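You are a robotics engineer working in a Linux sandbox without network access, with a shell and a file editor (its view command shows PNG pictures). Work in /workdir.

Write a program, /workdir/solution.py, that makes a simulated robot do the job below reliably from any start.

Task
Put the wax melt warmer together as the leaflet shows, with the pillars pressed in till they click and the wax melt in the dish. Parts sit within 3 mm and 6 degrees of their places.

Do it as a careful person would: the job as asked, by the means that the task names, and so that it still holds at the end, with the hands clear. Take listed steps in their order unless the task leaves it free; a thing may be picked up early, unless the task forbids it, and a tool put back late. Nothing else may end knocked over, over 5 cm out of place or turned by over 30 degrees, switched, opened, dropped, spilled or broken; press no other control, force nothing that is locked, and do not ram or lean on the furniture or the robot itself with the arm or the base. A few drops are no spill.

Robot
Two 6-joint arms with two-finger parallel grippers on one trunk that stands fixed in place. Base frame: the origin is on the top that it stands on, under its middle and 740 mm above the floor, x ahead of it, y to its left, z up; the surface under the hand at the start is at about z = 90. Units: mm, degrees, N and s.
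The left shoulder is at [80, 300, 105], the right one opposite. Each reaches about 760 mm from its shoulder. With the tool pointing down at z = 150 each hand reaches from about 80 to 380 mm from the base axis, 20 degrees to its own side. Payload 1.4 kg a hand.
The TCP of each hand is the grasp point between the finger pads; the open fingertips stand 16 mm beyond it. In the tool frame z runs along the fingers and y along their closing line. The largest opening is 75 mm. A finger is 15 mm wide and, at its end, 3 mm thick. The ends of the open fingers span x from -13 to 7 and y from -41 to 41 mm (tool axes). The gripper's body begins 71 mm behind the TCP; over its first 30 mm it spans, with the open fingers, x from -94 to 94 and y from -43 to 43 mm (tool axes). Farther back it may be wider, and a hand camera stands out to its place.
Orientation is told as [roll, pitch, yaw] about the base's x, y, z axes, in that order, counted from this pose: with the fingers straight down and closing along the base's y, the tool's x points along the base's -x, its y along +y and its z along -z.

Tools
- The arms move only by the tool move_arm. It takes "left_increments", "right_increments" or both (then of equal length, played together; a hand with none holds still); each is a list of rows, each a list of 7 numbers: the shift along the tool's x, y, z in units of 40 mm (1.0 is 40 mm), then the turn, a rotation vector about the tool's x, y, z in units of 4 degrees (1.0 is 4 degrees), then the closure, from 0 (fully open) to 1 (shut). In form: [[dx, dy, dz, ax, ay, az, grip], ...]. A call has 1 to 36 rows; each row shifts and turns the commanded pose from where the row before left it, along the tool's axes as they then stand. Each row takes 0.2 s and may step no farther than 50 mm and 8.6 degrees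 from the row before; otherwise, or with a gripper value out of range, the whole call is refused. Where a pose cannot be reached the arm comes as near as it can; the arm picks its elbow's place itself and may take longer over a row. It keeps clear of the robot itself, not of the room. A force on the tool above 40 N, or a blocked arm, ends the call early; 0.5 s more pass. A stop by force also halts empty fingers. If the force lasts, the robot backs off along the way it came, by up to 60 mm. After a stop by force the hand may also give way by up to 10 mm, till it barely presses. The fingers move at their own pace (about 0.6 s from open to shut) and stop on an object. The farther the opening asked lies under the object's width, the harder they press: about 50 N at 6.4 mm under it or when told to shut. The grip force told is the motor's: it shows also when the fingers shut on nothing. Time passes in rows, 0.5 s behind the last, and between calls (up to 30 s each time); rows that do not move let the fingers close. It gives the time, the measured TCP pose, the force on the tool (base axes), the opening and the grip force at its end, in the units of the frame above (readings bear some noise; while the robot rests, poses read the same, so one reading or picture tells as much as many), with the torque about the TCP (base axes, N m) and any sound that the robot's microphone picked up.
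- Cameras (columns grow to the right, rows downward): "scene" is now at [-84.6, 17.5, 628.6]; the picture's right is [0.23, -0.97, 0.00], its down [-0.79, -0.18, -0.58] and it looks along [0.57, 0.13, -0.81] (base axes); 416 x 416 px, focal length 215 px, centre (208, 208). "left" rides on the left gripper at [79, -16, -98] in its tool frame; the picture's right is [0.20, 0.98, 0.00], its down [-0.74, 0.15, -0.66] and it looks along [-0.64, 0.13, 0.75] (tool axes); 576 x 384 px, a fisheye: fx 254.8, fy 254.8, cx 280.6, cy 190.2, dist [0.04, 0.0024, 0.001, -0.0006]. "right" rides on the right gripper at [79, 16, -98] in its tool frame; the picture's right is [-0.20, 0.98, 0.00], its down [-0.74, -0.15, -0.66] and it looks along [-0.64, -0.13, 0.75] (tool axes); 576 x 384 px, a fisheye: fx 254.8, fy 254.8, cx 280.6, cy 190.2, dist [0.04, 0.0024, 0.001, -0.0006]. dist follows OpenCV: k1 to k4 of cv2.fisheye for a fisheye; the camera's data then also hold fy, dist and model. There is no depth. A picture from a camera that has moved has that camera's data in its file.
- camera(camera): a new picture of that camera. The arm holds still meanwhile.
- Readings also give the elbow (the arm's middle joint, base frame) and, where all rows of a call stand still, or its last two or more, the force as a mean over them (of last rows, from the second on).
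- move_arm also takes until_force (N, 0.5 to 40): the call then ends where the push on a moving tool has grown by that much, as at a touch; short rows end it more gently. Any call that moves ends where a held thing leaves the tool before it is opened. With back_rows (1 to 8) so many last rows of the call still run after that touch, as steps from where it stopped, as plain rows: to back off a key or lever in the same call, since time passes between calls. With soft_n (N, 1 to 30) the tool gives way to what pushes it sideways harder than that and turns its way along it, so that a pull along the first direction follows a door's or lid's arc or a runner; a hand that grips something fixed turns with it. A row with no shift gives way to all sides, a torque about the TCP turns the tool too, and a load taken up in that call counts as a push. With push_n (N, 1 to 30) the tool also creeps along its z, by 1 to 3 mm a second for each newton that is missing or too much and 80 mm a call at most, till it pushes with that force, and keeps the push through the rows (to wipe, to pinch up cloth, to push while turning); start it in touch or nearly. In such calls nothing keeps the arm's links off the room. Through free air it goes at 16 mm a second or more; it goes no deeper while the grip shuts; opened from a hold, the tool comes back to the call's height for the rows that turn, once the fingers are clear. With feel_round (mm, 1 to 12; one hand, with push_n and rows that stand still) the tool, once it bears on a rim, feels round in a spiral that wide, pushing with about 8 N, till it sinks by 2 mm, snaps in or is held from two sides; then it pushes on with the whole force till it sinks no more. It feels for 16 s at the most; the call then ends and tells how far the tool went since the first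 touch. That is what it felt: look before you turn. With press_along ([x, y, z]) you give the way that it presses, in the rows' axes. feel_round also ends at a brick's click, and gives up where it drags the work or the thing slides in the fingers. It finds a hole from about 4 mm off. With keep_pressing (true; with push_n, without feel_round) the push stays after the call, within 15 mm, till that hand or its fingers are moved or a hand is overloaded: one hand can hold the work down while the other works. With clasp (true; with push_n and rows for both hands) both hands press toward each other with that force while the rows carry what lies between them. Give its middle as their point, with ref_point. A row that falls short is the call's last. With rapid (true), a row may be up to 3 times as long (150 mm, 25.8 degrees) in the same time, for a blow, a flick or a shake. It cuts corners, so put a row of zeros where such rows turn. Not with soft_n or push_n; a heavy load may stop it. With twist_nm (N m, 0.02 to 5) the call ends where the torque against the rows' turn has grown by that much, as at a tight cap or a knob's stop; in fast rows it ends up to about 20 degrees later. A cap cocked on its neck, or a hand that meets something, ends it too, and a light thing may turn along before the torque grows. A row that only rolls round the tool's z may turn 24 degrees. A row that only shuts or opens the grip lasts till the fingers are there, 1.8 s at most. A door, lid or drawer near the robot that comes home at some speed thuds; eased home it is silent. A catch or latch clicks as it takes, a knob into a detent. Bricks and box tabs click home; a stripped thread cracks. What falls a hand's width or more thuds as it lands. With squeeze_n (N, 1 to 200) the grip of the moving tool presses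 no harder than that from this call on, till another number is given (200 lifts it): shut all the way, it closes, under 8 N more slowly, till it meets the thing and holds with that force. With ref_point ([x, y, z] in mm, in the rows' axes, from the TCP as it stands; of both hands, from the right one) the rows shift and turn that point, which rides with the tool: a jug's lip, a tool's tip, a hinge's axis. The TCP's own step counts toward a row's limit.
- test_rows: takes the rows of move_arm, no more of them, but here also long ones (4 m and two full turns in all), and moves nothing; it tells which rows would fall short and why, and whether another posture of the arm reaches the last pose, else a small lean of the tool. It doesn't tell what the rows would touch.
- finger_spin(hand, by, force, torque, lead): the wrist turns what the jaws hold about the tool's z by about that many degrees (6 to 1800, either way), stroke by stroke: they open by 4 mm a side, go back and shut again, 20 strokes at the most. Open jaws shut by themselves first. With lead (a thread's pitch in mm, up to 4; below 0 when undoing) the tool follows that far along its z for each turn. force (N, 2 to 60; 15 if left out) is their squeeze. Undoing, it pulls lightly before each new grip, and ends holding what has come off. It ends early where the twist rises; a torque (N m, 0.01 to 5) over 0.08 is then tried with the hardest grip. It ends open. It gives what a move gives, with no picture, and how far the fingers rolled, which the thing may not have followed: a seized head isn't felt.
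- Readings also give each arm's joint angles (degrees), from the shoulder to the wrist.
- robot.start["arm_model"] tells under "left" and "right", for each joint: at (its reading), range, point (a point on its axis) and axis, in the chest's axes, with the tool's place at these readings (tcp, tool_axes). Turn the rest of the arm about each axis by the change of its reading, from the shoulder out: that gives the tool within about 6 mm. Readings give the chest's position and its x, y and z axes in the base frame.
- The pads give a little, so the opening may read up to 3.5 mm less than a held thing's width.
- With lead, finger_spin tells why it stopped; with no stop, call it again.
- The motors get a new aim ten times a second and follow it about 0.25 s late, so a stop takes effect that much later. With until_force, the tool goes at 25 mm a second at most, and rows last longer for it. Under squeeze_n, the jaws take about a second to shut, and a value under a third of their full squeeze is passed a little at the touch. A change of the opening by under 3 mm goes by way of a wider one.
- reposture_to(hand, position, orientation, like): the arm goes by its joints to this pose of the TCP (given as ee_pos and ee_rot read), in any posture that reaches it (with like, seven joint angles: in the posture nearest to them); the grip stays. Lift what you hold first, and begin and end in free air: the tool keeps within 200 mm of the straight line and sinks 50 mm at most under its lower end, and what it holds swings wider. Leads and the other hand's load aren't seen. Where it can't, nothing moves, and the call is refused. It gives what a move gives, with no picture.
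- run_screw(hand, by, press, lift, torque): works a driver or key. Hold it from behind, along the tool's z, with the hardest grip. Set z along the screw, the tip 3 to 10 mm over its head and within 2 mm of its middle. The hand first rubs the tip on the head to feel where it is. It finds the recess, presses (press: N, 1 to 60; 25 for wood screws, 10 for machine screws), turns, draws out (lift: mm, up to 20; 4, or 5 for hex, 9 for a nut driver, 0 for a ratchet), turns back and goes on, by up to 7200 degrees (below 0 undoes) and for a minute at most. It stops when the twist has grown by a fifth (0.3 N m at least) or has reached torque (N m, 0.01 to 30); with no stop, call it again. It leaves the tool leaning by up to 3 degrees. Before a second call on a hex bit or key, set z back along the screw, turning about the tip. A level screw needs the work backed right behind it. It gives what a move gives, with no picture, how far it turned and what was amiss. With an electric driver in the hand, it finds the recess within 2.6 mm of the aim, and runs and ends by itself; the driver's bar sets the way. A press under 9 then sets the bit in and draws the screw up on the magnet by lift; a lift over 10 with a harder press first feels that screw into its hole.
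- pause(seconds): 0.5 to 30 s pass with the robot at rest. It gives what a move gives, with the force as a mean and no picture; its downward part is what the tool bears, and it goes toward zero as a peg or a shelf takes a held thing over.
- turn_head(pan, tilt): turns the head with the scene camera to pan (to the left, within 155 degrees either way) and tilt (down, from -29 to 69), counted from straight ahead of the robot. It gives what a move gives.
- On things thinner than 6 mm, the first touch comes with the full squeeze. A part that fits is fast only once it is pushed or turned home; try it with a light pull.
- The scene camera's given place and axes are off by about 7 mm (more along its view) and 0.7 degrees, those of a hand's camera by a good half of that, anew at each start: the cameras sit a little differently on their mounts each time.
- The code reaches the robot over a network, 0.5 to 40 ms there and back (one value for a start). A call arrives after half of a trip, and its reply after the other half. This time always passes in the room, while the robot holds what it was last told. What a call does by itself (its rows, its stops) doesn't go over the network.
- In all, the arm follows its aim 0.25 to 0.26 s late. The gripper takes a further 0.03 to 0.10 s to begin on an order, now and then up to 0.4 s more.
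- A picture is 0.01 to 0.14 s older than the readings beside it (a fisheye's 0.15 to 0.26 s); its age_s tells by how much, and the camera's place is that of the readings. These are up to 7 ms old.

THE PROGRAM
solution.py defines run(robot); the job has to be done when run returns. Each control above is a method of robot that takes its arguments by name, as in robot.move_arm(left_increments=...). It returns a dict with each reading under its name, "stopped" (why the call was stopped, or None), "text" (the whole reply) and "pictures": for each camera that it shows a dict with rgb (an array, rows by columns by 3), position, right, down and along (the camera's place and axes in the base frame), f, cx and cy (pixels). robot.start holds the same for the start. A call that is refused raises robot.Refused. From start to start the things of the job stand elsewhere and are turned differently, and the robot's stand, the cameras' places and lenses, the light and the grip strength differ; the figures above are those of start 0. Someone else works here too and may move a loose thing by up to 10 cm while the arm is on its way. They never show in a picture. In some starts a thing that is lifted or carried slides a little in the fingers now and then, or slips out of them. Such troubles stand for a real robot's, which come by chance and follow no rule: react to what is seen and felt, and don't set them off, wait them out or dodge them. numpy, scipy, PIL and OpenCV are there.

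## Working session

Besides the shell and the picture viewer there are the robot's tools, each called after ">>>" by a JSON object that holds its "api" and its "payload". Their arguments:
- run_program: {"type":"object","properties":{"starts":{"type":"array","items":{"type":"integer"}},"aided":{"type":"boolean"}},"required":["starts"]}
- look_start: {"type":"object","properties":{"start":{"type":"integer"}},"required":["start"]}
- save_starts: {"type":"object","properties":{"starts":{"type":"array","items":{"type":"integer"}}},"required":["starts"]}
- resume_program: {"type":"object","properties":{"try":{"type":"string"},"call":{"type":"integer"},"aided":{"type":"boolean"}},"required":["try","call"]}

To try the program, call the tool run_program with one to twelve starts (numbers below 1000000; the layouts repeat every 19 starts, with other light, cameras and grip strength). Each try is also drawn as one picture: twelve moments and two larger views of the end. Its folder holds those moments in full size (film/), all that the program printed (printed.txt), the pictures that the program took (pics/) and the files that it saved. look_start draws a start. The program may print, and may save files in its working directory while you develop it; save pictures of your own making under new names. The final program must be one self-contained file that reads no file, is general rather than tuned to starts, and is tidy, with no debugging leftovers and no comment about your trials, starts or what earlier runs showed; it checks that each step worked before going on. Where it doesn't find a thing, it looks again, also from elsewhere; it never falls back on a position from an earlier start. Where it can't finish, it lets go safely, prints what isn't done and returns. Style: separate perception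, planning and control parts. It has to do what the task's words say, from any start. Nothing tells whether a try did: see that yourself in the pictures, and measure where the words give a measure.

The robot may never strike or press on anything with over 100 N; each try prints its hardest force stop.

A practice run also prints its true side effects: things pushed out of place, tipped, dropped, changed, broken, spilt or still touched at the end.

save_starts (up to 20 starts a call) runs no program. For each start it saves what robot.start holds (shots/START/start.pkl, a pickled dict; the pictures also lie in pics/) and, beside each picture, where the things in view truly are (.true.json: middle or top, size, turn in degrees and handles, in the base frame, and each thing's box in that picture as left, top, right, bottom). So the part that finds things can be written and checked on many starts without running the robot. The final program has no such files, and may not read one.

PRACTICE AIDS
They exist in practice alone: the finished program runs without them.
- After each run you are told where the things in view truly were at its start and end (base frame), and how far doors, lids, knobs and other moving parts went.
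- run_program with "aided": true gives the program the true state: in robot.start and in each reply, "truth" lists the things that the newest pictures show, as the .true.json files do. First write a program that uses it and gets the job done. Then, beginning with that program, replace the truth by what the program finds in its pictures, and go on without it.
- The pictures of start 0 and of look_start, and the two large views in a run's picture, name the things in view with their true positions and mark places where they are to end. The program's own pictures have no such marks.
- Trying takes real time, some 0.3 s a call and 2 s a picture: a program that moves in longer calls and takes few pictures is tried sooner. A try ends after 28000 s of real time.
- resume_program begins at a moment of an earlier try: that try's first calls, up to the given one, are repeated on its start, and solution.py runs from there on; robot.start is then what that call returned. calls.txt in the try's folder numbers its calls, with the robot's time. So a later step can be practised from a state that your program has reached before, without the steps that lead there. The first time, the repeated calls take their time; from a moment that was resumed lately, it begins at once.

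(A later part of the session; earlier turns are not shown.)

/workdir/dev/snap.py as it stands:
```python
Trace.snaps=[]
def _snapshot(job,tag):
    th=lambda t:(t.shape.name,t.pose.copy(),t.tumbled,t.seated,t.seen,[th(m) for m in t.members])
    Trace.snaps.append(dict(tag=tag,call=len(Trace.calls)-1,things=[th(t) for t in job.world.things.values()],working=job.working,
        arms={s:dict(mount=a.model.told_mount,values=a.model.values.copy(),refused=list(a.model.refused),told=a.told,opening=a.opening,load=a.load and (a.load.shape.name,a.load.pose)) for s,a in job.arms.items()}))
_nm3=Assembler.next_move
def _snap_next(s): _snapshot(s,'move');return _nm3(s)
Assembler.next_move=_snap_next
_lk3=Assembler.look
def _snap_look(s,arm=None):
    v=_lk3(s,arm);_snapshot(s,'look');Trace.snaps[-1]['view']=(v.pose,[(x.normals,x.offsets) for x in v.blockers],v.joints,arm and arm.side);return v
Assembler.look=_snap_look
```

>>> {"api": "run_program", "payload": {"starts": [222,223,224,225,226,227,228,229], "aided": true}}

```text
start 222: the program ran to its end; ended at 1038 s after 614 calls; force stops 0; side effects: none; picture: runs/022_start222/film.png
truly, at the start (base frame, mm): slate base middle [271.0, 321.0, 11.0], turned -147.0 degrees; tealight middle [284.0, 81.0, 8.0], turned -176.0 degrees; dish ring middle [116.0, 86.0, 5.0], turned -145.0 degrees; melt dish middle [338.0, 6.0, 16.0], turned -63.0 degrees; wax melt middle [402.0, 372.0, 10.0], turned 66.0 degrees; brass pillar middle [475.0, 346.0, 60.0], turned -119.0 degrees; brass pillar middle [454.0, 306.0, 60.0], turned -119.0 degrees; brass pillar middle [432.0, 267.0, 60.0], turned -119.0 degrees; pillar rack middle [454.0, 306.0, 11.0], turned -119.0 degrees; warmer leaflet middle [640.0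, 258.0, 133.0], turned -134.0 degrees; second window handle middle [555.0, -263.0, 487.0], turned to 0.0 degrees (shut 0.0, open 90.0)
truly, at the end (base frame, mm): slate base middle [271.0, 321.0, 11.0], turned -147.0 degrees; tealight middle [270.0, 321.0, 25.0], turned -125.0 degrees; dish ring middle [271.0, 321.0, 105.0], turned -27.0 degrees; melt dish middle [150.0, -11.0, 16.0], turned 77.0 degrees; wax melt middle [402.0, 372.0, 10.0], turned 66.0 degrees; brass pillar middle [228.0, 319.0, 60.0], turned -87.0 degrees; brass pillar middle [294.0, 285.0, 60.0], turned -108.0 degrees; second window handle middle [555.0, -263.0, 487.0], turned to 0.0 degrees (shut 0.0, open 90.0); pillar rack middle [454.0, 306.0, 11.0], turned -119.0 degrees
truly, parts that move: second window handle turns from 0 (shut) to 90 (open) degrees: 0 at the start, 0 to 0 on the way, 0 at the end
Trouble: the dish ring slipped out of the fingers.
Trouble: the melt dish slipped out of the fingers.
Trouble: the melt dish is out of the left hand's reach.
Trouble: the melt dish or its place is out of reach.
Trouble: the place of the melt dish is out of the left hand's reach.
Trouble: the place of the melt dish is out of the left hand's reach.
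Trouble: the place of the melt dish is out of the left hand's reach.
Trouble: the place of the melt dish is out of the left hand's reach.
Trouble: the place of the melt dish is out of the left hand's reach.
Trouble: the place of the melt dish is out of the left hand's reach.
Trouble: the place of the melt dish is out of the left hand's reach.
Not put in place: melt dish, wax melt.

start 223: the program ran to its end; ended at 1122 s after 653 calls; force stops 0; side effects: none; picture: runs/022_start223/film.png
truly, at the start (base frame, mm): slate base middle [504.0, 475.0, 11.0], turned 48.0 degrees; tealight middle [341.0, 378.0, 8.0], turned -16.0 degrees; dish ring middle [295.0, 99.0, 5.0], turned -58.0 degrees; melt dish middle [420.0, -15.0, 16.0], turned 6.0 degrees; wax melt middle [354.0, 240.0, 10.0], turned -155.0 degrees; brass pillar middle [464.0, 359.0, 60.0], turned -142.0 degrees; brass pillar middle [429.0, 331.0, 60.0], turned -142.0 degrees; brass pillar middle [394.0, 303.0, 60.0], turned -142.0 degrees; pillar rack middle [429.0, 331.0, 11.0], turned -142.0 degrees; warmer leaflet middle [628.0, 229.0, 133.0], turned -137.0 degrees; second window handle middle [555.0, -193.0, 487.0], turned to 0.0 degrees (shut 0.0, open 90.0)
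truly, at the end (base frame, mm): slate base middle [504.0, 475.0, 11.0], turned 48.0 degrees; tealight middle [504.0, 475.0, 25.0], turned -40.0 degrees; dish ring middle [504.0, 475.0, 105.0], turned 48.0 degrees; melt dish middle [157.0, -14.0, 16.0], turned -50.0 degrees; wax melt middle [354.0, 240.0, 10.0], turned -155.0 degrees; brass pillar middle [495.0, 433.0, 60.0], turned -133.0 degrees; brass pillar middle [473.0, 504.0, 60.0], turned -136.0 degrees; pillar rack middle [429.0, 331.0, 11.0], turned -142.0 degrees; second window handle middle [555.0, -193.0, 487.0], turned to 0.0 degrees (shut 0.0, open 90.0)
truly, parts that move: second window handle turns from 0 (shut) to 90 (open) degrees: 0 at the start, 0 to 0 on the way, 0 at the end
Trouble: the dish ring slipped out of the fingers.
Trouble: the melt dish slipped out of the fingers.
Trouble: the place of the melt dish is out of the left hand's reach.
Trouble: the place of the melt dish is out of the left hand's reach.
Trouble: the place of the melt dish is out of the left hand's reach.
Trouble: the place of the melt dish is out of the left hand's reach.
Trouble: the place of the melt dish is out of the left hand's reach.
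Trouble: the place of the melt dish is out of the left hand's reach.
Trouble: the place of the melt dish is out of the left hand's reach.
Trouble: the melt dish is not where it was.
Trouble: the place of the melt dish is out of the left hand's reach.
Not put in place: melt dish, wax melt.

start 224: the program ran to its end; ended at 1040 s after 596 calls; force stops 0; side effects: none; picture: runs/022_start224/film.png
truly, at the start (base frame, mm): slate base middle [261.0, -1.0, 11.0], turned 164.0 degrees; tealight middle [369.0, 437.0, 8.0], turned 49.0 degrees; dish ring middle [346.0, 165.0, 5.0], turned -23.0 degrees; melt dish middle [138.0, 196.0, 16.0], turned 81.0 degrees; wax melt middle [453.0, 345.0, 10.0], turned -24.0 degrees; brass pillar middle [521.0, 309.0, 60.0], turned -114.0 degrees; brass pillar middle [503.0, 268.0, 60.0], turned -114.0 degrees; brass pillar middle [484.0, 227.0, 60.0], turned -114.0 degrees; pillar rack middle [503.0, 268.0, 11.0], turned -114.0 degrees; warmer leaflet middle [632.0, 118.0, 133.0], turned -135.0 degrees; second window handle middle [520.0, -228.0, 487.0], turned to 0.0 degrees (shut 0.0, open 90.0)
truly, at the end (base frame, mm): slate base middle [261.0, -1.0, 11.0], turned 164.0 degrees; tealight middle [262.0, 0.0, 25.0], turned -32.0 degrees; dish ring middle [261.0, -1.0, 105.0], turned -76.0 degrees; melt dish middle [294.0, 186.0, 16.0], turned 139.0 degrees; wax melt middle [453.0, 345.0, 10.0], turned -24.0 degrees; brass pillar middle [232.0, 30.0, 60.0], turned -173.0 degrees; brass pillar middle [303.0, 10.0, 60.0], turned -146.0 degrees; brass pillar middle [249.0, -42.0, 60.0], turned -166.0 degrees; pillar rack middle [503.0, 268.0, 11.0], turned -114.0 degrees; second window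 handle middle [520.0, -228.0, 487.0], turned to 0.0 degrees (shut 0.0, open 90.0); warmer leaflet middle [632.0, 118.0, 133.0], turned -135.0 degrees
truly, parts that move: second window handle turns from 0 (shut) to 90 (open) degrees: 0 at the start, 0 to 0 on the way, 0 at the end
Trouble: the tealight has moved.
Trouble: the dish ring slipped out of the fingers.
Trouble: the right arm does not get there.
Trouble: the melt dish slipped out of the fingers.
Trouble: the place of the melt dish is out of the left hand's reach.
Trouble: the place of the melt dish is out of the left hand's reach.
Trouble: the place of the melt dish is out of the left hand's reach.
Trouble: the place of the melt dish is out of the left hand's reach.
Trouble: the place of the melt dish is out of the left hand's reach.
Trouble: the place of the melt dish is out of the left hand's reach.
Trouble: the place of the melt dish is out of the left hand's reach.
Not put in place: melt dish, wax melt.

start 225: the program ran to its end; ended at 984 s after 567 calls; force stops 0; side effects: warmer ring was dropped, not set down; warmer dish was dropped, not set down; picture: runs/022_start225/film.png
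truly, at the start (base frame, mm): slate base middle [325.0, 163.0, 11.0], turned 159.0 degrees; tealight middle [600.0, 328.0, 8.0], turned 161.0 degrees; dish ring middle [156.0, 2.0, 5.0], turned 52.0 degrees; melt dish middle [311.0, -28.0, 16.0], turned -137.0 degrees; wax melt middle [443.0, 294.0, 10.0], turned 89.0 degrees; brass pillar middle [562.0, 224.0, 60.0], turned -131.0 degrees; brass pillar middle [532.0, 190.0, 60.0], turned -131.0 degrees; brass pillar middle [503.0, 156.0, 60.0], turned -131.0 degrees; pillar rack middle [532.0, 190.0, 11.0], turned -131.0 degrees; warmer leaflet middle [718.0, 129.0, 133.0], turned -134.0 degrees; second window handle middle [555.0, -263.0, 487.0], turned to 0.0 degrees (shut 0.0, open 90.0)
truly, at the end (base frame, mm): slate base middle [325.0, 163.0, 11.0], turned 159.0 degrees; tealight middle [325.0, 164.0, 25.0], turned 130.0 degrees; dish ring middle [326.0, 163.0, 105.0], turned 39.0 degrees; melt dish middle [319.0, -223.0, 16.0], turned 162.0 degrees; wax melt middle [443.0, 294.0, 10.0], turned 89.0 degrees; brass pillar middle [298.0, 197.0, 60.0], turned -147.0 degrees; brass pillar middle [310.0, 123.0, 60.0], turned -138.0 degrees; brass pillar middle [368.0, 170.0, 60.0], turned -121.0 degrees; pillar rack middle [532.0, 190.0, 11.0], turned -131.0 degrees; second window handle middle [555.0, -263.0, 487.0], turned to 0.0 degrees (shut 0.0, open 90.0)
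truly, parts that move: second window handle turns from 0 (shut) to 90 (open) degrees: 0 at the start, 0 to 0 on the way, 0 at the end
Trouble: the dish ring slipped out of the fingers.
Trouble: the melt dish slipped out of the fingers.
Trouble: the melt dish or its place is out of reach.
Trouble: the place of the melt dish is out of the right hand's reach.
Trouble: the place of the melt dish is out of the right hand's reach.
Trouble: the place of the melt dish is out of the right hand's reach.
Trouble: the place of the melt dish is out of the right hand's reach.
Trouble: the place of the melt dish is out of the right hand's reach.
Trouble: the place of the melt dish is out of the right hand's reach.
Trouble: the place of the melt dish is out of the right hand's reach.
Trouble: the place of the melt dish is out of the right hand's reach.
Not put in place: melt dish, wax melt.

start 226: the program ran to its end; ended at 1306 s after 626 calls; force stops 0; side effects: none; picture: runs/022_start226/film.png
truly, at the start (base frame, mm): slate base middle [169.0, -97.0, 11.0], turned -110.0 degrees; tealight middle [175.0, 115.0, 8.0], turned -33.0 degrees; dish ring middle [421.0, -81.0, 5.0], turned 125.0 degrees; melt dish middle [342.0, -269.0, 16.0], turned 119.0 degrees; wax melt middle [264.0, 174.0, 10.0], turned 145.0 degrees; brass pillar middle [372.0, 224.0, 60.0], turned -87.0 degrees; brass pillar middle [375.0, 179.0, 60.0], turned -87.0 degrees; brass pillar middle [377.0, 134.0, 60.0], turned -87.0 degrees; warmer leaflet middle [551.0, 236.0, 133.0], turned -92.0 degrees; pillar rack middle [375.0, 179.0, 11.0], turned -87.0 degrees
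truly, at the end (base frame, mm): slate base middle [169.0, -97.0, 11.0], turned -110.0 degrees; tealight middle [170.0, -96.0, 25.0], turned -51.0 degrees; dish ring middle [153.0, -119.0, 84.0], turned 105.0 degrees; melt dish middle [342.0, -269.0, 16.0], turned 119.0 degrees; wax melt middle [264.0, 174.0, 10.0], turned 145.0 degrees; brass pillar middle [210.0, -111.0, 60.0], turned -159.0 degrees; brass pillar middle [137.0, -125.0, 60.0], turned -161.0 degrees; brass pillar middle [162.0, -55.0, 60.0], turned -134.0 degrees; pillar rack middle [374.0, 179.0, 11.0], turned -87.0 degrees; warmer leaflet middle [551.0, 236.0, 133.0], turned -92.0 degrees
Trouble: the dish ring slipped out of the fingers.
Trouble: the dish ring is out of the left hand's reach.
Trouble: the dish ring is not where it was.
Trouble: the dish ring is not to be found.
Trouble: the dish ring is not where it was.
Trouble: the dish ring is not where it was.
Trouble: the dish ring is not where it was.
Trouble: the dish ring is not where it was.
Trouble: the dish ring is not where it was.
Trouble: the dish ring is not where it was.
Trouble: the dish ring is not where it was.
Not put in place: dish ring, melt dish, wax melt.

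start 227: the program ran to its end; ended at 984 s after 577 calls; force stops 7, the hardest at 60 N; side effects: warmer ring was dropped, not set down; warmer dish was dropped, not set down; picture: runs/022_start227/film.png
truly, at the start (base frame, mm): slate base middle [380.0, 177.0, 11.0], turned -125.0 degrees; tealight middle [216.0, 420.0, 8.0], turned 179.0 degrees; dish ring middle [183.0, 182.0, 5.0], turned -133.0 degrees; melt dish middle [234.0, 13.0, 16.0], turned 28.0 degrees; wax melt middle [257.0, 349.0, 10.0], turned -45.0 degrees; brass pillar middle [501.0, 344.0, 60.0], turned -144.0 degrees; brass pillar middle [465.0, 317.0, 60.0], turned -144.0 degrees; second window handle middle [555.0, -193.0, 487.0], turned to 0.0 degrees (shut 0.0, open 90.0); pillar rack middle [501.0, 344.0, 11.0], turned -144.0 degrees
truly, at the end (base frame, mm): slate base middle [380.0, 177.0, 11.0], turned -125.0 degrees; tealight middle [380.0, 177.0, 25.0], turned 105.0 degrees; dish ring middle [380.0, 178.0, 105.0], turned -125.0 degrees; melt dish middle [300.0, -155.0, 16.0], turned 165.0 degrees; wax melt middle [257.0, 349.0, 10.0], turned -45.0 degrees; brass pillar middle [341.0, 159.0, 60.0], turned -179.0 degrees; brass pillar middle [384.0, 220.0, 60.0], turned 180.0 degrees; brass pillar middle [415.0, 152.0, 60.0], turned 176.0 degrees; pillar rack middle [501.0, 344.0, 11.0], turned -144.0 degrees; second window handle middle [555.0, -193.0, 487.0], turned to 0.0 degrees (shut 0.0, open 90.0)
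truly, parts that move: second window handle turns from 0 (shut) to 90 (open) degrees: 0 at the start, 0 to 0 on the way, 0 at the end
Trouble: the dish ring slipped out of the fingers.
Trouble: the melt dish slipped out of the fingers.
Trouble: the right arm was stopped: stopped in row 2 (right hand): the force on the tool passed its limit at 46 N (the readings are from after the stop); the commanded pose is now the measured one.
Trouble: the right arm was stopped: stopped in row 31 (right hand): the force on the tool passed its limit at 40 N (the readings are from after the stop); the commanded pose is now the measured one.
Trouble: the right arm was stopped: stopped in row 33 (right hand): the force on the tool passed its limit at 60 N (the readings are from after the stop); the commanded pose is now the measured one.
Trouble: the right arm was stopped: stopped in row 32 (right hand): the force on the tool passed its limit at 42 N (the readings are from after the stop); the commanded pose is now the measured one.
Trouble: the right arm was stopped: stopped in row 33 (right hand): the force on the tool passed its limit at 42 N (the readings are from after the stop); the commanded pose is now the measured one.
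Trouble: there is no place for the melt dish.
Trouble: there is no place for the melt dish.
Trouble: the place of the melt dish is out of the right hand's reach.
Trouble: the right arm was stopped: stopped in row 31 (right hand): the force on the tool passed its limit at 40 N (the readings are from after the stop); the commanded pose is now the measured one.
Not put in place: melt dish, wax melt.

start 228: the program ran to its end; ended at 1047 s after 591 calls; force stops 0; side effects: none; picture: runs/022_start228/film.png
truly, at the start (base frame, mm): slate base middle [151.0, 174.0, 11.0], turned -15.0 degrees; tealight middle [440.0, 365.0, 8.0], turned 94.0 degrees; dish ring middle [289.0, 40.0, 5.0], turned -89.0 degrees; melt dish middle [500.0, -48.0, 16.0], turned 100.0 degrees; wax melt middle [337.0, 184.0, 10.0], turned 149.0 degrees; brass pillar middle [501.0, 282.0, 60.0], turned -105.0 degrees; brass pillar middle [489.0, 238.0, 60.0], turned -105.0 degrees; brass pillar middle [478.0, 195.0, 60.0], turned -105.0 degrees; pillar rack middle [489.0, 238.0, 11.0], turned -105.0 degrees; warmer leaflet middle [672.0, 183.0, 133.0], turned -135.0 degrees; second window handle middle [555.0, -263.0, 487.0], turned to 0.0 degrees (shut 0.0, open 90.0)
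truly, at the end (base frame, mm): slate base middle [151.0, 174.0, 11.0], turned -15.0 degrees; tealight middle [151.0, 174.0, 25.0], turned 57.0 degrees; dish ring middle [151.0, 174.0, 105.0], turned -135.0 degrees; melt dish middle [322.0, -224.0, 16.0], turned 171.0 degrees; wax melt middle [337.0, 184.0, 10.0], turned 149.0 degrees; brass pillar middle [163.0, 215.0, 60.0], turned -101.0 degrees; brass pillar middle [110.0, 163.0, 60.0], turned -125.0 degrees; brass pillar middle [182.0, 143.0, 60.0], turned -131.0 degrees; pillar rack middle [489.0, 238.0, 11.0], turned -105.0 degrees; warmer leaflet middle [672.0, 183.0, 133.0], turned -135.0 degrees; second window handle middle [555.0, -263.0, 487.0], turned to 0.0 degrees (shut 0.0, open 90.0)
truly, parts that move: second window handle turns from 0 (shut) to 90 (open) degrees: 0 at the start, 0 to 0 on the way, 0 at the end
Trouble: the dish ring slipped out of the fingers.
Trouble: the melt dish slipped out of the fingers.
Trouble: the melt dish is not where it was.
Trouble: the melt dish is not where it was.
Trouble: the place of the melt dish is out of the right hand's reach.
Trouble: the place of the melt dish is out of the right hand's reach.
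Trouble: the place of the melt dish is out of the right hand's reach.
Trouble: the place of the melt dish is out of the right hand's reach.
Trouble: the place of the melt dish is out of the right hand's reach.
Trouble: the place of the melt dish is out of the right hand's reach.
Trouble: the place of the melt dish is out of the right hand's reach.
Not put in place: melt dish, wax melt.

start 229: the program ran to its end; ended at 910 s after 552 calls; force stops 0; side effects: warmer ring was dropped, not set down; warmer dish was dropped, not set down; picture: runs/022_start229/film.png
truly, at the start (base frame, mm): slate base middle [207.0, 450.0, 11.0], turned -92.0 degrees; tealight middle [312.0, 339.0, 8.0], turned -91.0 degrees; dish ring middle [257.0, 147.0, 5.0], turned 153.0 degrees; melt dish middle [158.0, -30.0, 16.0], turned 49.0 degrees; wax melt middle [476.0, 384.0, 10.0], turned 151.0 degrees; brass pillar middle [423.0, 332.0, 60.0], turned -134.0 degrees; brass pillar middle [392.0, 300.0, 60.0], turned -134.0 degrees; brass pillar middle [361.0, 267.0, 60.0], turned -134.0 degrees; pillar rack middle [392.0, 300.0, 11.0], turned -134.0 degrees; warmer leaflet middle [635.0, 183.0, 133.0], turned -149.0 degrees; second window handle middle [555.0, -193.0, 487.0], turned to 0.0 degrees (shut 0.0, open 90.0)
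truly, at the end (base frame, mm): slate base middle [206.0, 450.0, 11.0], turned -92.0 degrees; dish ring middle [207.0, 450.0, 105.0], turned -92.0 degrees; melt dish middle [152.0, -4.0, 16.0], turned 127.0 degrees; wax melt middle [476.0, 384.0, 10.0], turned 151.0 degrees; brass pillar middle [184.0, 413.0, 60.0], turned -85.0 degrees; pillar rack middle [392.0, 300.0, 11.0], turned -134.0 degrees; warmer leaflet middle [635.0, 183.0, 133.0], turned -149.0 degrees; second window handle middle [555.0, -193.0, 487.0], turned to 0.0 degrees (shut 0.0, open 90.0)
truly, parts that move: second window handle turns from 0 (shut) to 90 (open) degrees: 0 at the start, 0 to 0 on the way, 0 at the end
Trouble: the dish ring slipped out of the fingers.
Trouble: the melt dish slipped out of the fingers.
Trouble: the place of the melt dish is out of the left hand's reach.
Trouble: the place of the melt dish is out of the left hand's reach.
Trouble: the place of the melt dish is out of the left hand's reach.
Trouble: the place of the melt dish is out of the left hand's reach.
Trouble: the place of the melt dish is out of the left hand's reach.
Trouble: the place of the melt dish is out of the left hand's reach.
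Trouble: the place of the melt dish is out of the left hand's reach.
Trouble: the place of the melt dish is out of the left hand's reach.
Trouble: the place of the melt dish is out of the left hand's reach.
Not put in place: melt dish, wax melt.
```

```bash
cd /workdir; ls; wc -l src/*.py dev/*.py; cat build.sh; ls runs | tail -8
```

```text
build.sh
dev
dr.py
ed.py
geo.py
lay.py
lg.py
lp.py
mont.py
old
pics
resnap.py
rp.py
runs
shots
show.py
solution.py
src
st.py
start0
sv.py
t1.py
t10.py
t11.py
t12.py
t13.py
t14.py
t15.py
t16.py
t17.py
t18.py
t19.py
t2.py
t20.py
t21.py
t22.py
t23.py
t24.py
t25.py
t26.py
t27.py
t28.py
t3.py
t4.py
t5.py
t6.py
t7.py
t8.py
t9.py
v
   278 src/a_geometry.py
   299 src/b_vision.py
   227 src/c_shapes.py
   162 src/d_calibration.py
   439 src/e_world.py
   418 src/f_planning.py
   124 src/g_control.py
   374 src/h_job.py
    21 dev/core.py
     9 dev/data.py
    25 dev/e1.py
    30 dev/e2.py
    31 dev/e3.py
    18 dev/e4.py
    48 dev/fit0.py
    42 dev/inject.py
    79 dev/kin.py
     6 dev/replay.py
    12 dev/snap.py
    20 dev/state.py
    89 dev/trace.py
    36 dev/vis.py
  2787 total
#!/bin/sh
# build.sh [final | drop "PILLAR,RING" stop salt]
cd /workdir
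if [ "$1" = final ]; then cat src/*.py > solution.py
else cat src/*.py dev/trace.py dev/snap.py > solution.py; fi
if [ "$1" = drop ]; then printf '\nDROP_SHAPES=[%s];STOP=%s;SALT=%s\n' "$2" "${3:-1}" "${4:-0}" >> solution.py; cat dev/inject.py >> solution.py; fi
python3 -c "import ast;ast.parse(open('solution.py').read())" && wc -l solution.py
022_start222
022_start223
022_start224
022_start225
022_start226
022_start227
022_start228
022_start229
```

```bash
cd /workdir; cat src/h_job.py
```

```text
# ======================================================================================
# The job
# ======================================================================================

class Assembler:
    """Works through the leaflet's steps. After any trouble it looks at the whole table again."""

    MOST_TROUBLES, MOST_MOVES, MOST_CORRECTIONS = 12, 40, 3
    # The stations of a survey: an arm, the azimuth of its lookout, and the camera that takes a picture.
    ROUND = (("right", 0.0, None), ("left", 85.0, "scene"), ("left", 50.0, "left"), ("left", 10.0, "left"),
             ("left", -25.0, "left"), ("left", -60.0, "left"), ("left", -10.0, "scene"),
             ("right", 50.0, "right"), ("right", 10.0, "right"))
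    PARKING = {"left": (10.0, 45.0, 85.0, -20.0), "right": (0.0, -25.0, 25.0, 50.0)}

    def __init__(self, robot):
        self.link, self.losses = Link(robot), {}
        self.arms = {side: Arm(self.link, side, self.losses) for side in SIDES}
        models = {side: arm.model for side, arm in self.arms.items()}
        self.scene_camera = SceneCamera()
        self.world = World([*models.values(), self.scene_camera])
        self.dispatcher = Dispatcher(self.world, models)
        self.finger_views = dict.fromkeys(SIDES, 0)
        self.working, self.fruitless, self.corrections = "left", 0, 0

    # ---- Looking ----

    def look(self, arm=None):
        """A new view from an arm's hand, or from the head."""
        name = arm.side if arm else "scene"
        (arm or self.arms[self.working]).settle()
        view = View(self.link.call("camera", camera=name)["pictures"][name])
        view.camera = arm.model if arm else self.scene_camera
        if arm:
            arm.told = view.told_pose @ inverse(arm.model.told_mount)
            view.joints = arm.joints
            if arm.opening > 70.0 and self.finger_views[name] < 4:
                self.finger_views[name] += self.world.sight_fingers(view, arm.opening)
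            opening = arm.opening + (3.0 if arm.load else 0.0)
            view.fingers = [solid.placed(inverse(arm.model.mount)) for solid in hand_solids(opening)]
        self.world.place(view)
        others = FIXED_SOLIDS + self.other_arms(arm)
        view.blockers = view.fingers + [solid.placed(inverse(view.pose)) for solid in others]
        if arm and arm.load:
            self.world.sight_held(view, arm.load)
            view.blockers.append(arm.load.shape.solid().placed(inverse(arm.model.mount) @ arm.load.pose))
        return view

    def locate(self, arm, thing):
        view = self.look(arm)
        if not self.world.locate(view, thing):
            if thing.shape in SEATS:
                self.lose(thing)
            raise Trouble(f"the {thing.shape.name} is not where it was")
        return view

    def lose(self, part):
        self.losses[part.shape] = part.middle
        self.world.remove(part)

    def missing(self):
        """The shapes of which the table and the hands hold fewer than there are."""
        held = [arm.load.shape for arm in self.arms.values() if arm.load]
        return [shape for shape in (BASE, RACK, *SEATS) if held.count(shape) + sum(
            part.seen or not part.seated for part in self.world.parts(shape)) < max(STEPS.count(shape), 1)]

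    def survey(self):
        """Looks over the table from all round, and from other places for as long as something is missing."""
        for arm in self.arms.values():
            self.rise(arm)
        shift, radius = ((0.0, 190.0), (-16.0, 260.0), (14.0, 225.0))[self.fruitless % 3]
        views = []
        for side, azimuth, camera in self.ROUND:
            with suppress(Trouble):
                arm = self.arms[side]
                self.travel(arm, self.lookout(arm, azimuth + shift, radius if camera == side else 190.0))
                if camera:
                    views.append(self.look(self.arms.get(camera)))
        leniency = 1.0 + 0.4 * min(self.fruitless, 2)
        for shape in (LEAFLET, RING, BASE, RACK, MELT, DISH, TEALIGHT):
            thing = self.world.things.get(shape)
            sought = shape is LEAFLET or (shape in self.missing() and shape not in self.losses)
            if not thing.tumbled if thing else sought:
                self.world.take_stock(views, shape, leniency)
        for shape in self.missing():
            if shape in self.losses and shape not in self.world.things:
                self.hunt(shape, [view for view in views if view.joints is not None], leniency)
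        for part in [part for shape in SEATS for part in self.world.parts(shape) if part.seated and not part.seen]:
            part.seen = True
            if part.shape in self.world.things:
                self.world.remove(part)
        self.fruitless += bool(self.missing())

    def hunt(self, shape, views, leniency):
        """Looks for a lost part from near where it was last, and then over the whole table."""
        point = self.losses[shape] * (1.0, 1.0, 0.0)
        arm = min(self.arms.values(), key=lambda arm: np.linalg.norm(point - shoulder(arm.side)))
        for twist in np.array([-55.0, 0.0, 55.0]) + (0.0, 25.0, -25.0)[self.fruitless % 3]:
            with suppress(Trouble):
                tool = self.planner(arm).viewpoint(point, twist)
                if tool is not None:
                    self.travel(arm, tool)
                    views.append(self.look(arm))
                    self.world.sight_landmarks(views[-1])
        self.world.hunt(views, shape, point, leniency)

    # ---- Moving ----

    def other_arms(self, arm):
        return [solid for other in self.arms.values() if other is not arm for solid in other.solids()]

    def planner(self, arm):
        load = (arm.load.shape, arm.load.pose) if arm.load else None
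        return Planner(arm.model, self.world.solids() + FIXED_SOLIDS + self.other_arms(arm), arm.opening, load)

    def travel(self, arm, goal):
        path = self.planner(arm).route(arm.pose, goal)
        if path is None:
            arm.model.refused.append(goal)
            raise Trouble(f"there is no clear way for the {arm.side} hand")
        if len(path) > 1:
            arm.follow(path[1:])

    def lookout(self, arm, azimuth, radius=190.0):
        planner = self.planner(arm)
        for pitch, height in ((11.0, 80.0), (18.0, 80.0), (22.0, 110.0)):
            position = shoulder(arm.side) + radius * direction(azimuth) + (0, 0, height)
            tool = pose(position, hand_rotation(azimuth, pitch))
            if planner.reaches(tool) and planner.room(tool, True) > planner.LEAST_ROOM:
                return tool
        raise Trouble(f"there is no room for the {arm.side} hand")

    def rise(self, arm):
        """Lifts a hand out of its work and above all that may stand on the table."""
        planner = self.planner(arm)
        with suppress(Trouble):
            if arm.pose[2, 3] < 155.0 and planner.reaches(raised(arm.pose, 25.0)):
                arm.lift(25.0)
        with suppress(Trouble):
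            perch = planner.perch(arm.pose, planner.radius(arm.pose[:3, 3]), 162.0)
            if arm.pose[2, 3] < 155.0 and perch is not None:
                self.travel(arm, perch)
        if not arm.load and arm.opening < 70.0:
            arm.open_to(FULL_OPENING)

    def park(self, arm, points):
        """Takes an arm to a lookout that is well away from where the work goes on."""
        def gap(tool):
            return min(min(np.linalg.norm((tool[:3, 3] - point)[:2]) for point in points), 300.0)

        places = [arm.pose] if arm.pose[2, 3] > 175.0 and self.planner(arm).radius(arm.pose[:3, 3]) < 200.0 else []
        for azimuth in self.PARKING[arm.side]:
            with suppress(Trouble):
                places.append(self.lookout(arm, azimuth))
        if places:
            self.travel(arm, max(places, key=gap))

    # ---- Taking ----

    def hover(self, arm, part, target):
        """Brings the open hand over a part, wherever that turns out to be. Gives the way to take it."""
        grip, planned_for, way = GRIPS[part.shape], None, None
        for _ in range(8):
            place = part.place
            change = way and step_between(planned_for, place if part.shape.period else spun_like(place, planned_for))
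            if not way or np.linalg.norm(change[:3]) > 12.0 or np.linalg.norm(change[3:]) > (10.0, 4.0)[part.tumbled]:
                way, planned_for = self.dispatcher.transfer(arm.model, part, target)[1], place
                if way is None:
                    raise Trouble(f"the {part.shape.name} is out of the {arm.side} hand's reach")
                arm.open_to(grip.opening_for(part, way.skew))
                self.travel(arm, backed(grip.tool(place, way), APPROACH))
            else:
                above = backed(grip.tool(place, way), APPROACH)
                if np.linalg.norm(above[:3, 3] - arm.pose[:3, 3]) < 4.0:
                    return way
                arm.follow([above])
            self.locate(arm, part.holder or part)
        raise Trouble(f"the hand does not come to rest over the {part.shape.name}")

    def take(self, arm, part, target):
        grip, way = GRIPS[part.shape], self.hover(arm, part, target)
        for distance in (12.0, 0.0):
            aimed_at, tool = part.middle, grip.tool(part.place, way)
            if arm.follow([backed(tool, distance)], pace=8.0, **({"until_force": 20.0} if part.tumbled else {})):
                arm.model.refused.append(tool)
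                raise Trouble(f"something is in the way of the fingers at the {part.shape.name}")
            self.world.locate(self.look(arm), part.holder or part)
            if np.linalg.norm(part.middle - aimed_at) > 8.0:
                raise Trouble(f"the {part.shape.name} has moved")
        held = grip.held(arm.pose, part.place)
        arm.shut(grip.squeeze)
        if abs(arm.opening - grip.width) > 4.5:
            arm.open_to(grip.opening_for(part))
            self.lose(part)
            raise Trouble(f"the fingers missed the {part.shape.name}")
        arm.load = Load(part.shape, held, arm.opening)
        self.world.remove(part)
        arm.lift(grip.lift)
        self.look(arm)

    # ---- Setting ----

    @staticmethod
    def over(arm, seat, height):
        """The tool's pose that holds the load at a height over its seat."""
        return raised(seat.place, height) @ inverse(arm.load.pose)

    def offset(self, arm, seat):
        """Looks how far the load lies from its seat: sideways, and above it."""
        self.locate(arm, seat.holder)
        step = step_between(seat.place, arm.pose @ arm.load.pose)
        twist = np.radians(abs(step[5])) * HOLE_CIRCLE if seat.shape.period else 0.0
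        return max(np.hypot(step[0], step[1]), twist), step[2]

    def bring(self, arm, target):
        """Carries the load to well above its target. Gives the tool's pose that would set it there."""
        tool, cost = self.dispatcher.setting(arm.model, arm.load.pose, target)
        if not np.isfinite(cost):
            raise Trouble(f"the place of the {target.shape.name} is out of the {arm.side} hand's reach")
        target.pose = target.pose @ inverse(target.place) @ spun_like(target.place, tool @ arm.load.pose)
        self.travel(arm, raised(tool, GRIPS[target.shape].headroom))
        return tool

    def line_up(self, arm, seat):
        """Brings the load to rest just over its seat."""
        grip = GRIPS[seat.shape]
        for _ in range(5):
            self.bring(arm, seat)
            aside = self.offset(arm, seat)[0]
            for height in (grip.entry + 3.5, 3.5)[:2 - grip.guided]:
                for _ in range(4):
                    if aside > 12.0:
                        break
                    arm.edge_to(self.over(arm, seat, height))
                    aside = self.offset(arm, seat)[0]
                    if aside < 0.9:
                        break
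            if aside < 2.5:
                return
        raise Trouble(f"the {seat.shape.name} does not come to rest over its place")

    def set_home(self, arm, seat):
        """Lowers the load, and presses a pillar till it clicks. Tells whether it is down."""
        grip, clicks, to_click = GRIPS[seat.shape], self.link.clicks, seat.shape is PILLAR
        for force in (11.0, 18.0, 25.0, 34.0) if to_click else (11.0, 18.0):
            arm.lower(self.over(arm, seat, -force / 3.0 if force > 20.0 else -2.0), force)
            arm.settle()
            if to_click and self.link.clicks > clicks:
                return True
            aside, above = self.offset(arm, seat)
            if aside > 2 * grip.play + 4.0 or above > grip.entry - 1.0 or (above < 2.2 and not to_click):
                break
        return (to_click and self.link.clicks > clicks) or (above < 2.8 and aside < grip.play)

    def let_go(self, arm, target):
        grip = GRIPS[target.shape]
        self.world.add(target)
        arm.open_to(min(arm.opening + grip.release, FULL_OPENING))
        arm.follow([raised(arm.pose, grip.lift), backed(raised(arm.pose, grip.lift), 25.0)], pace=10.0)

    def put(self, arm, seat):
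        arm.load.tries += 1
        for _ in range(3):
            self.line_up(arm, seat)
            if self.set_home(arm, seat):
                break
            arm.lift(GRIPS[seat.shape].headroom - (arm.pose @ arm.load.pose)[2, 3] + seat.place[2, 3])
        else:
            raise Trouble(f"the {seat.shape.name} does not go into its place")
        seat.seated = True
        self.let_go(arm, seat)
        self.check(arm, seat)

    def lay_down(self, arm, stop):
        """Sets the load on the table, to be taken again from there."""
        self.bring(arm, stop)
        self.look(arm)
        arm.lower(raised(self.bring(arm, stop), -3.0), 11.0)
        self.let_go(arm, stop)
        self.locate(arm, stop)

    def check(self, arm, part):
        """Looks whether a part that was let go sits in its place. If not, it is left to be taken again."""
        for _ in range(3):
            view = self.locate(arm, part.holder)
            found = self.world.sight_member(view, part)
            if found is not None:
                break
            self.travel(arm, backed(arm.pose, 20.0))
        else:
            raise Trouble(f"the {part.shape.name} does not show in its place")
        error = step_between(part.pose, found)
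        part.seen = True
        amiss = np.hypot(*error[:2]) > (2.0 if part.shape is MELT else 3.0) or abs(error[2]) > 2.8 or tilt_of(found) > 5.0
        if amiss and self.corrections < self.MOST_CORRECTIONS:
            self.corrections += 1
            part.seated, part.pose = False, found
        elif part.shape is not PILLAR:
            part.pose = shifted(part.pose, np.r_[(found - part.pose)[:2, 3], 0.0])

    # ---- The whole job ----

    def steps_left(self):
        left = list(STEPS)
        for shape in SEATS:
            for part in self.world.parts(shape):
                if part.seated:
                    left.remove(shape)
        return left

    def next_move(self):
        """Takes the next part, unless a hand still holds it, and sets it down."""
        arm, shape = self.arms[self.working], self.steps_left()[0]
        if BASE not in self.world.things:
            raise Trouble(f"the {BASE.name} is not to be found")
        if arm.load:
            target = self.dispatcher.target_for_load(arm.side, arm.load, arm.load.tries < 3)
            if target is None:
                raise Trouble(f"there is no place for the {shape.name}")
        else:
            if all(part.seated for part in self.world.parts(shape)):
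                raise Trouble(f"the {shape.name} is not to be found")
            move = self.dispatcher.next_move(shape, self.working)
            if move is None:
                if shape in self.world.things:
                    self.lose(self.world.things[shape])
                raise Trouble(f"the {shape.name} or its place is out of reach")
            self.working, part, target = move
            arm = self.arms[self.working]
            for other in self.arms.values():
                if other is not arm:
                    self.park(other, [part.place[:3, 3], target.place[:3, 3]])
            self.take(arm, part, target)
        (self.put if target.holder else self.lay_down)(arm, target)

    def withdraw(self):
        """Sets down what a hand still holds, and takes the hands away."""
        arm = self.arms[self.working]
        if arm.load:
            with suppress(Trouble):
                target = self.dispatcher.target_for_load(arm.side, arm.load, False)
                if target:
                    self.lay_down(arm, target)
        if arm.load:
            with suppress(Trouble):
                arm.lower(raised(arm.pose, -(arm.pose @ arm.load.pose)[2, 3]), 11.0)
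            arm.open_to(arm.opening + 10.0)
        with suppress(Trouble):
            self.rise(arm)
            self.park(arm, [thing.pose[:3, 3] for thing in self.world.things.values() if thing.shape is BASE] or [np.zeros(3)])

    def run(self):
        troubles, surveyed = 0, False
        for _ in range(self.MOST_MOVES):
            try:
                if not surveyed:
                    self.survey()
                    surveyed = True
                if not self.steps_left():
                    break
                self.next_move()
            except (Trouble, np.linalg.LinAlgError) as trouble:
                print(f"Trouble: {trouble}.")
                troubles, surveyed = troubles + 1, False
                if troubles > self.MOST_TROUBLES:
                    break
        self.withdraw()
        left = [shape.name for shape in self.steps_left()]
        print("Not put in place: " + ", ".join(left) + "." if left else "The warmer is put together.")


def run(robot):
    Assembler(robot).run()
```

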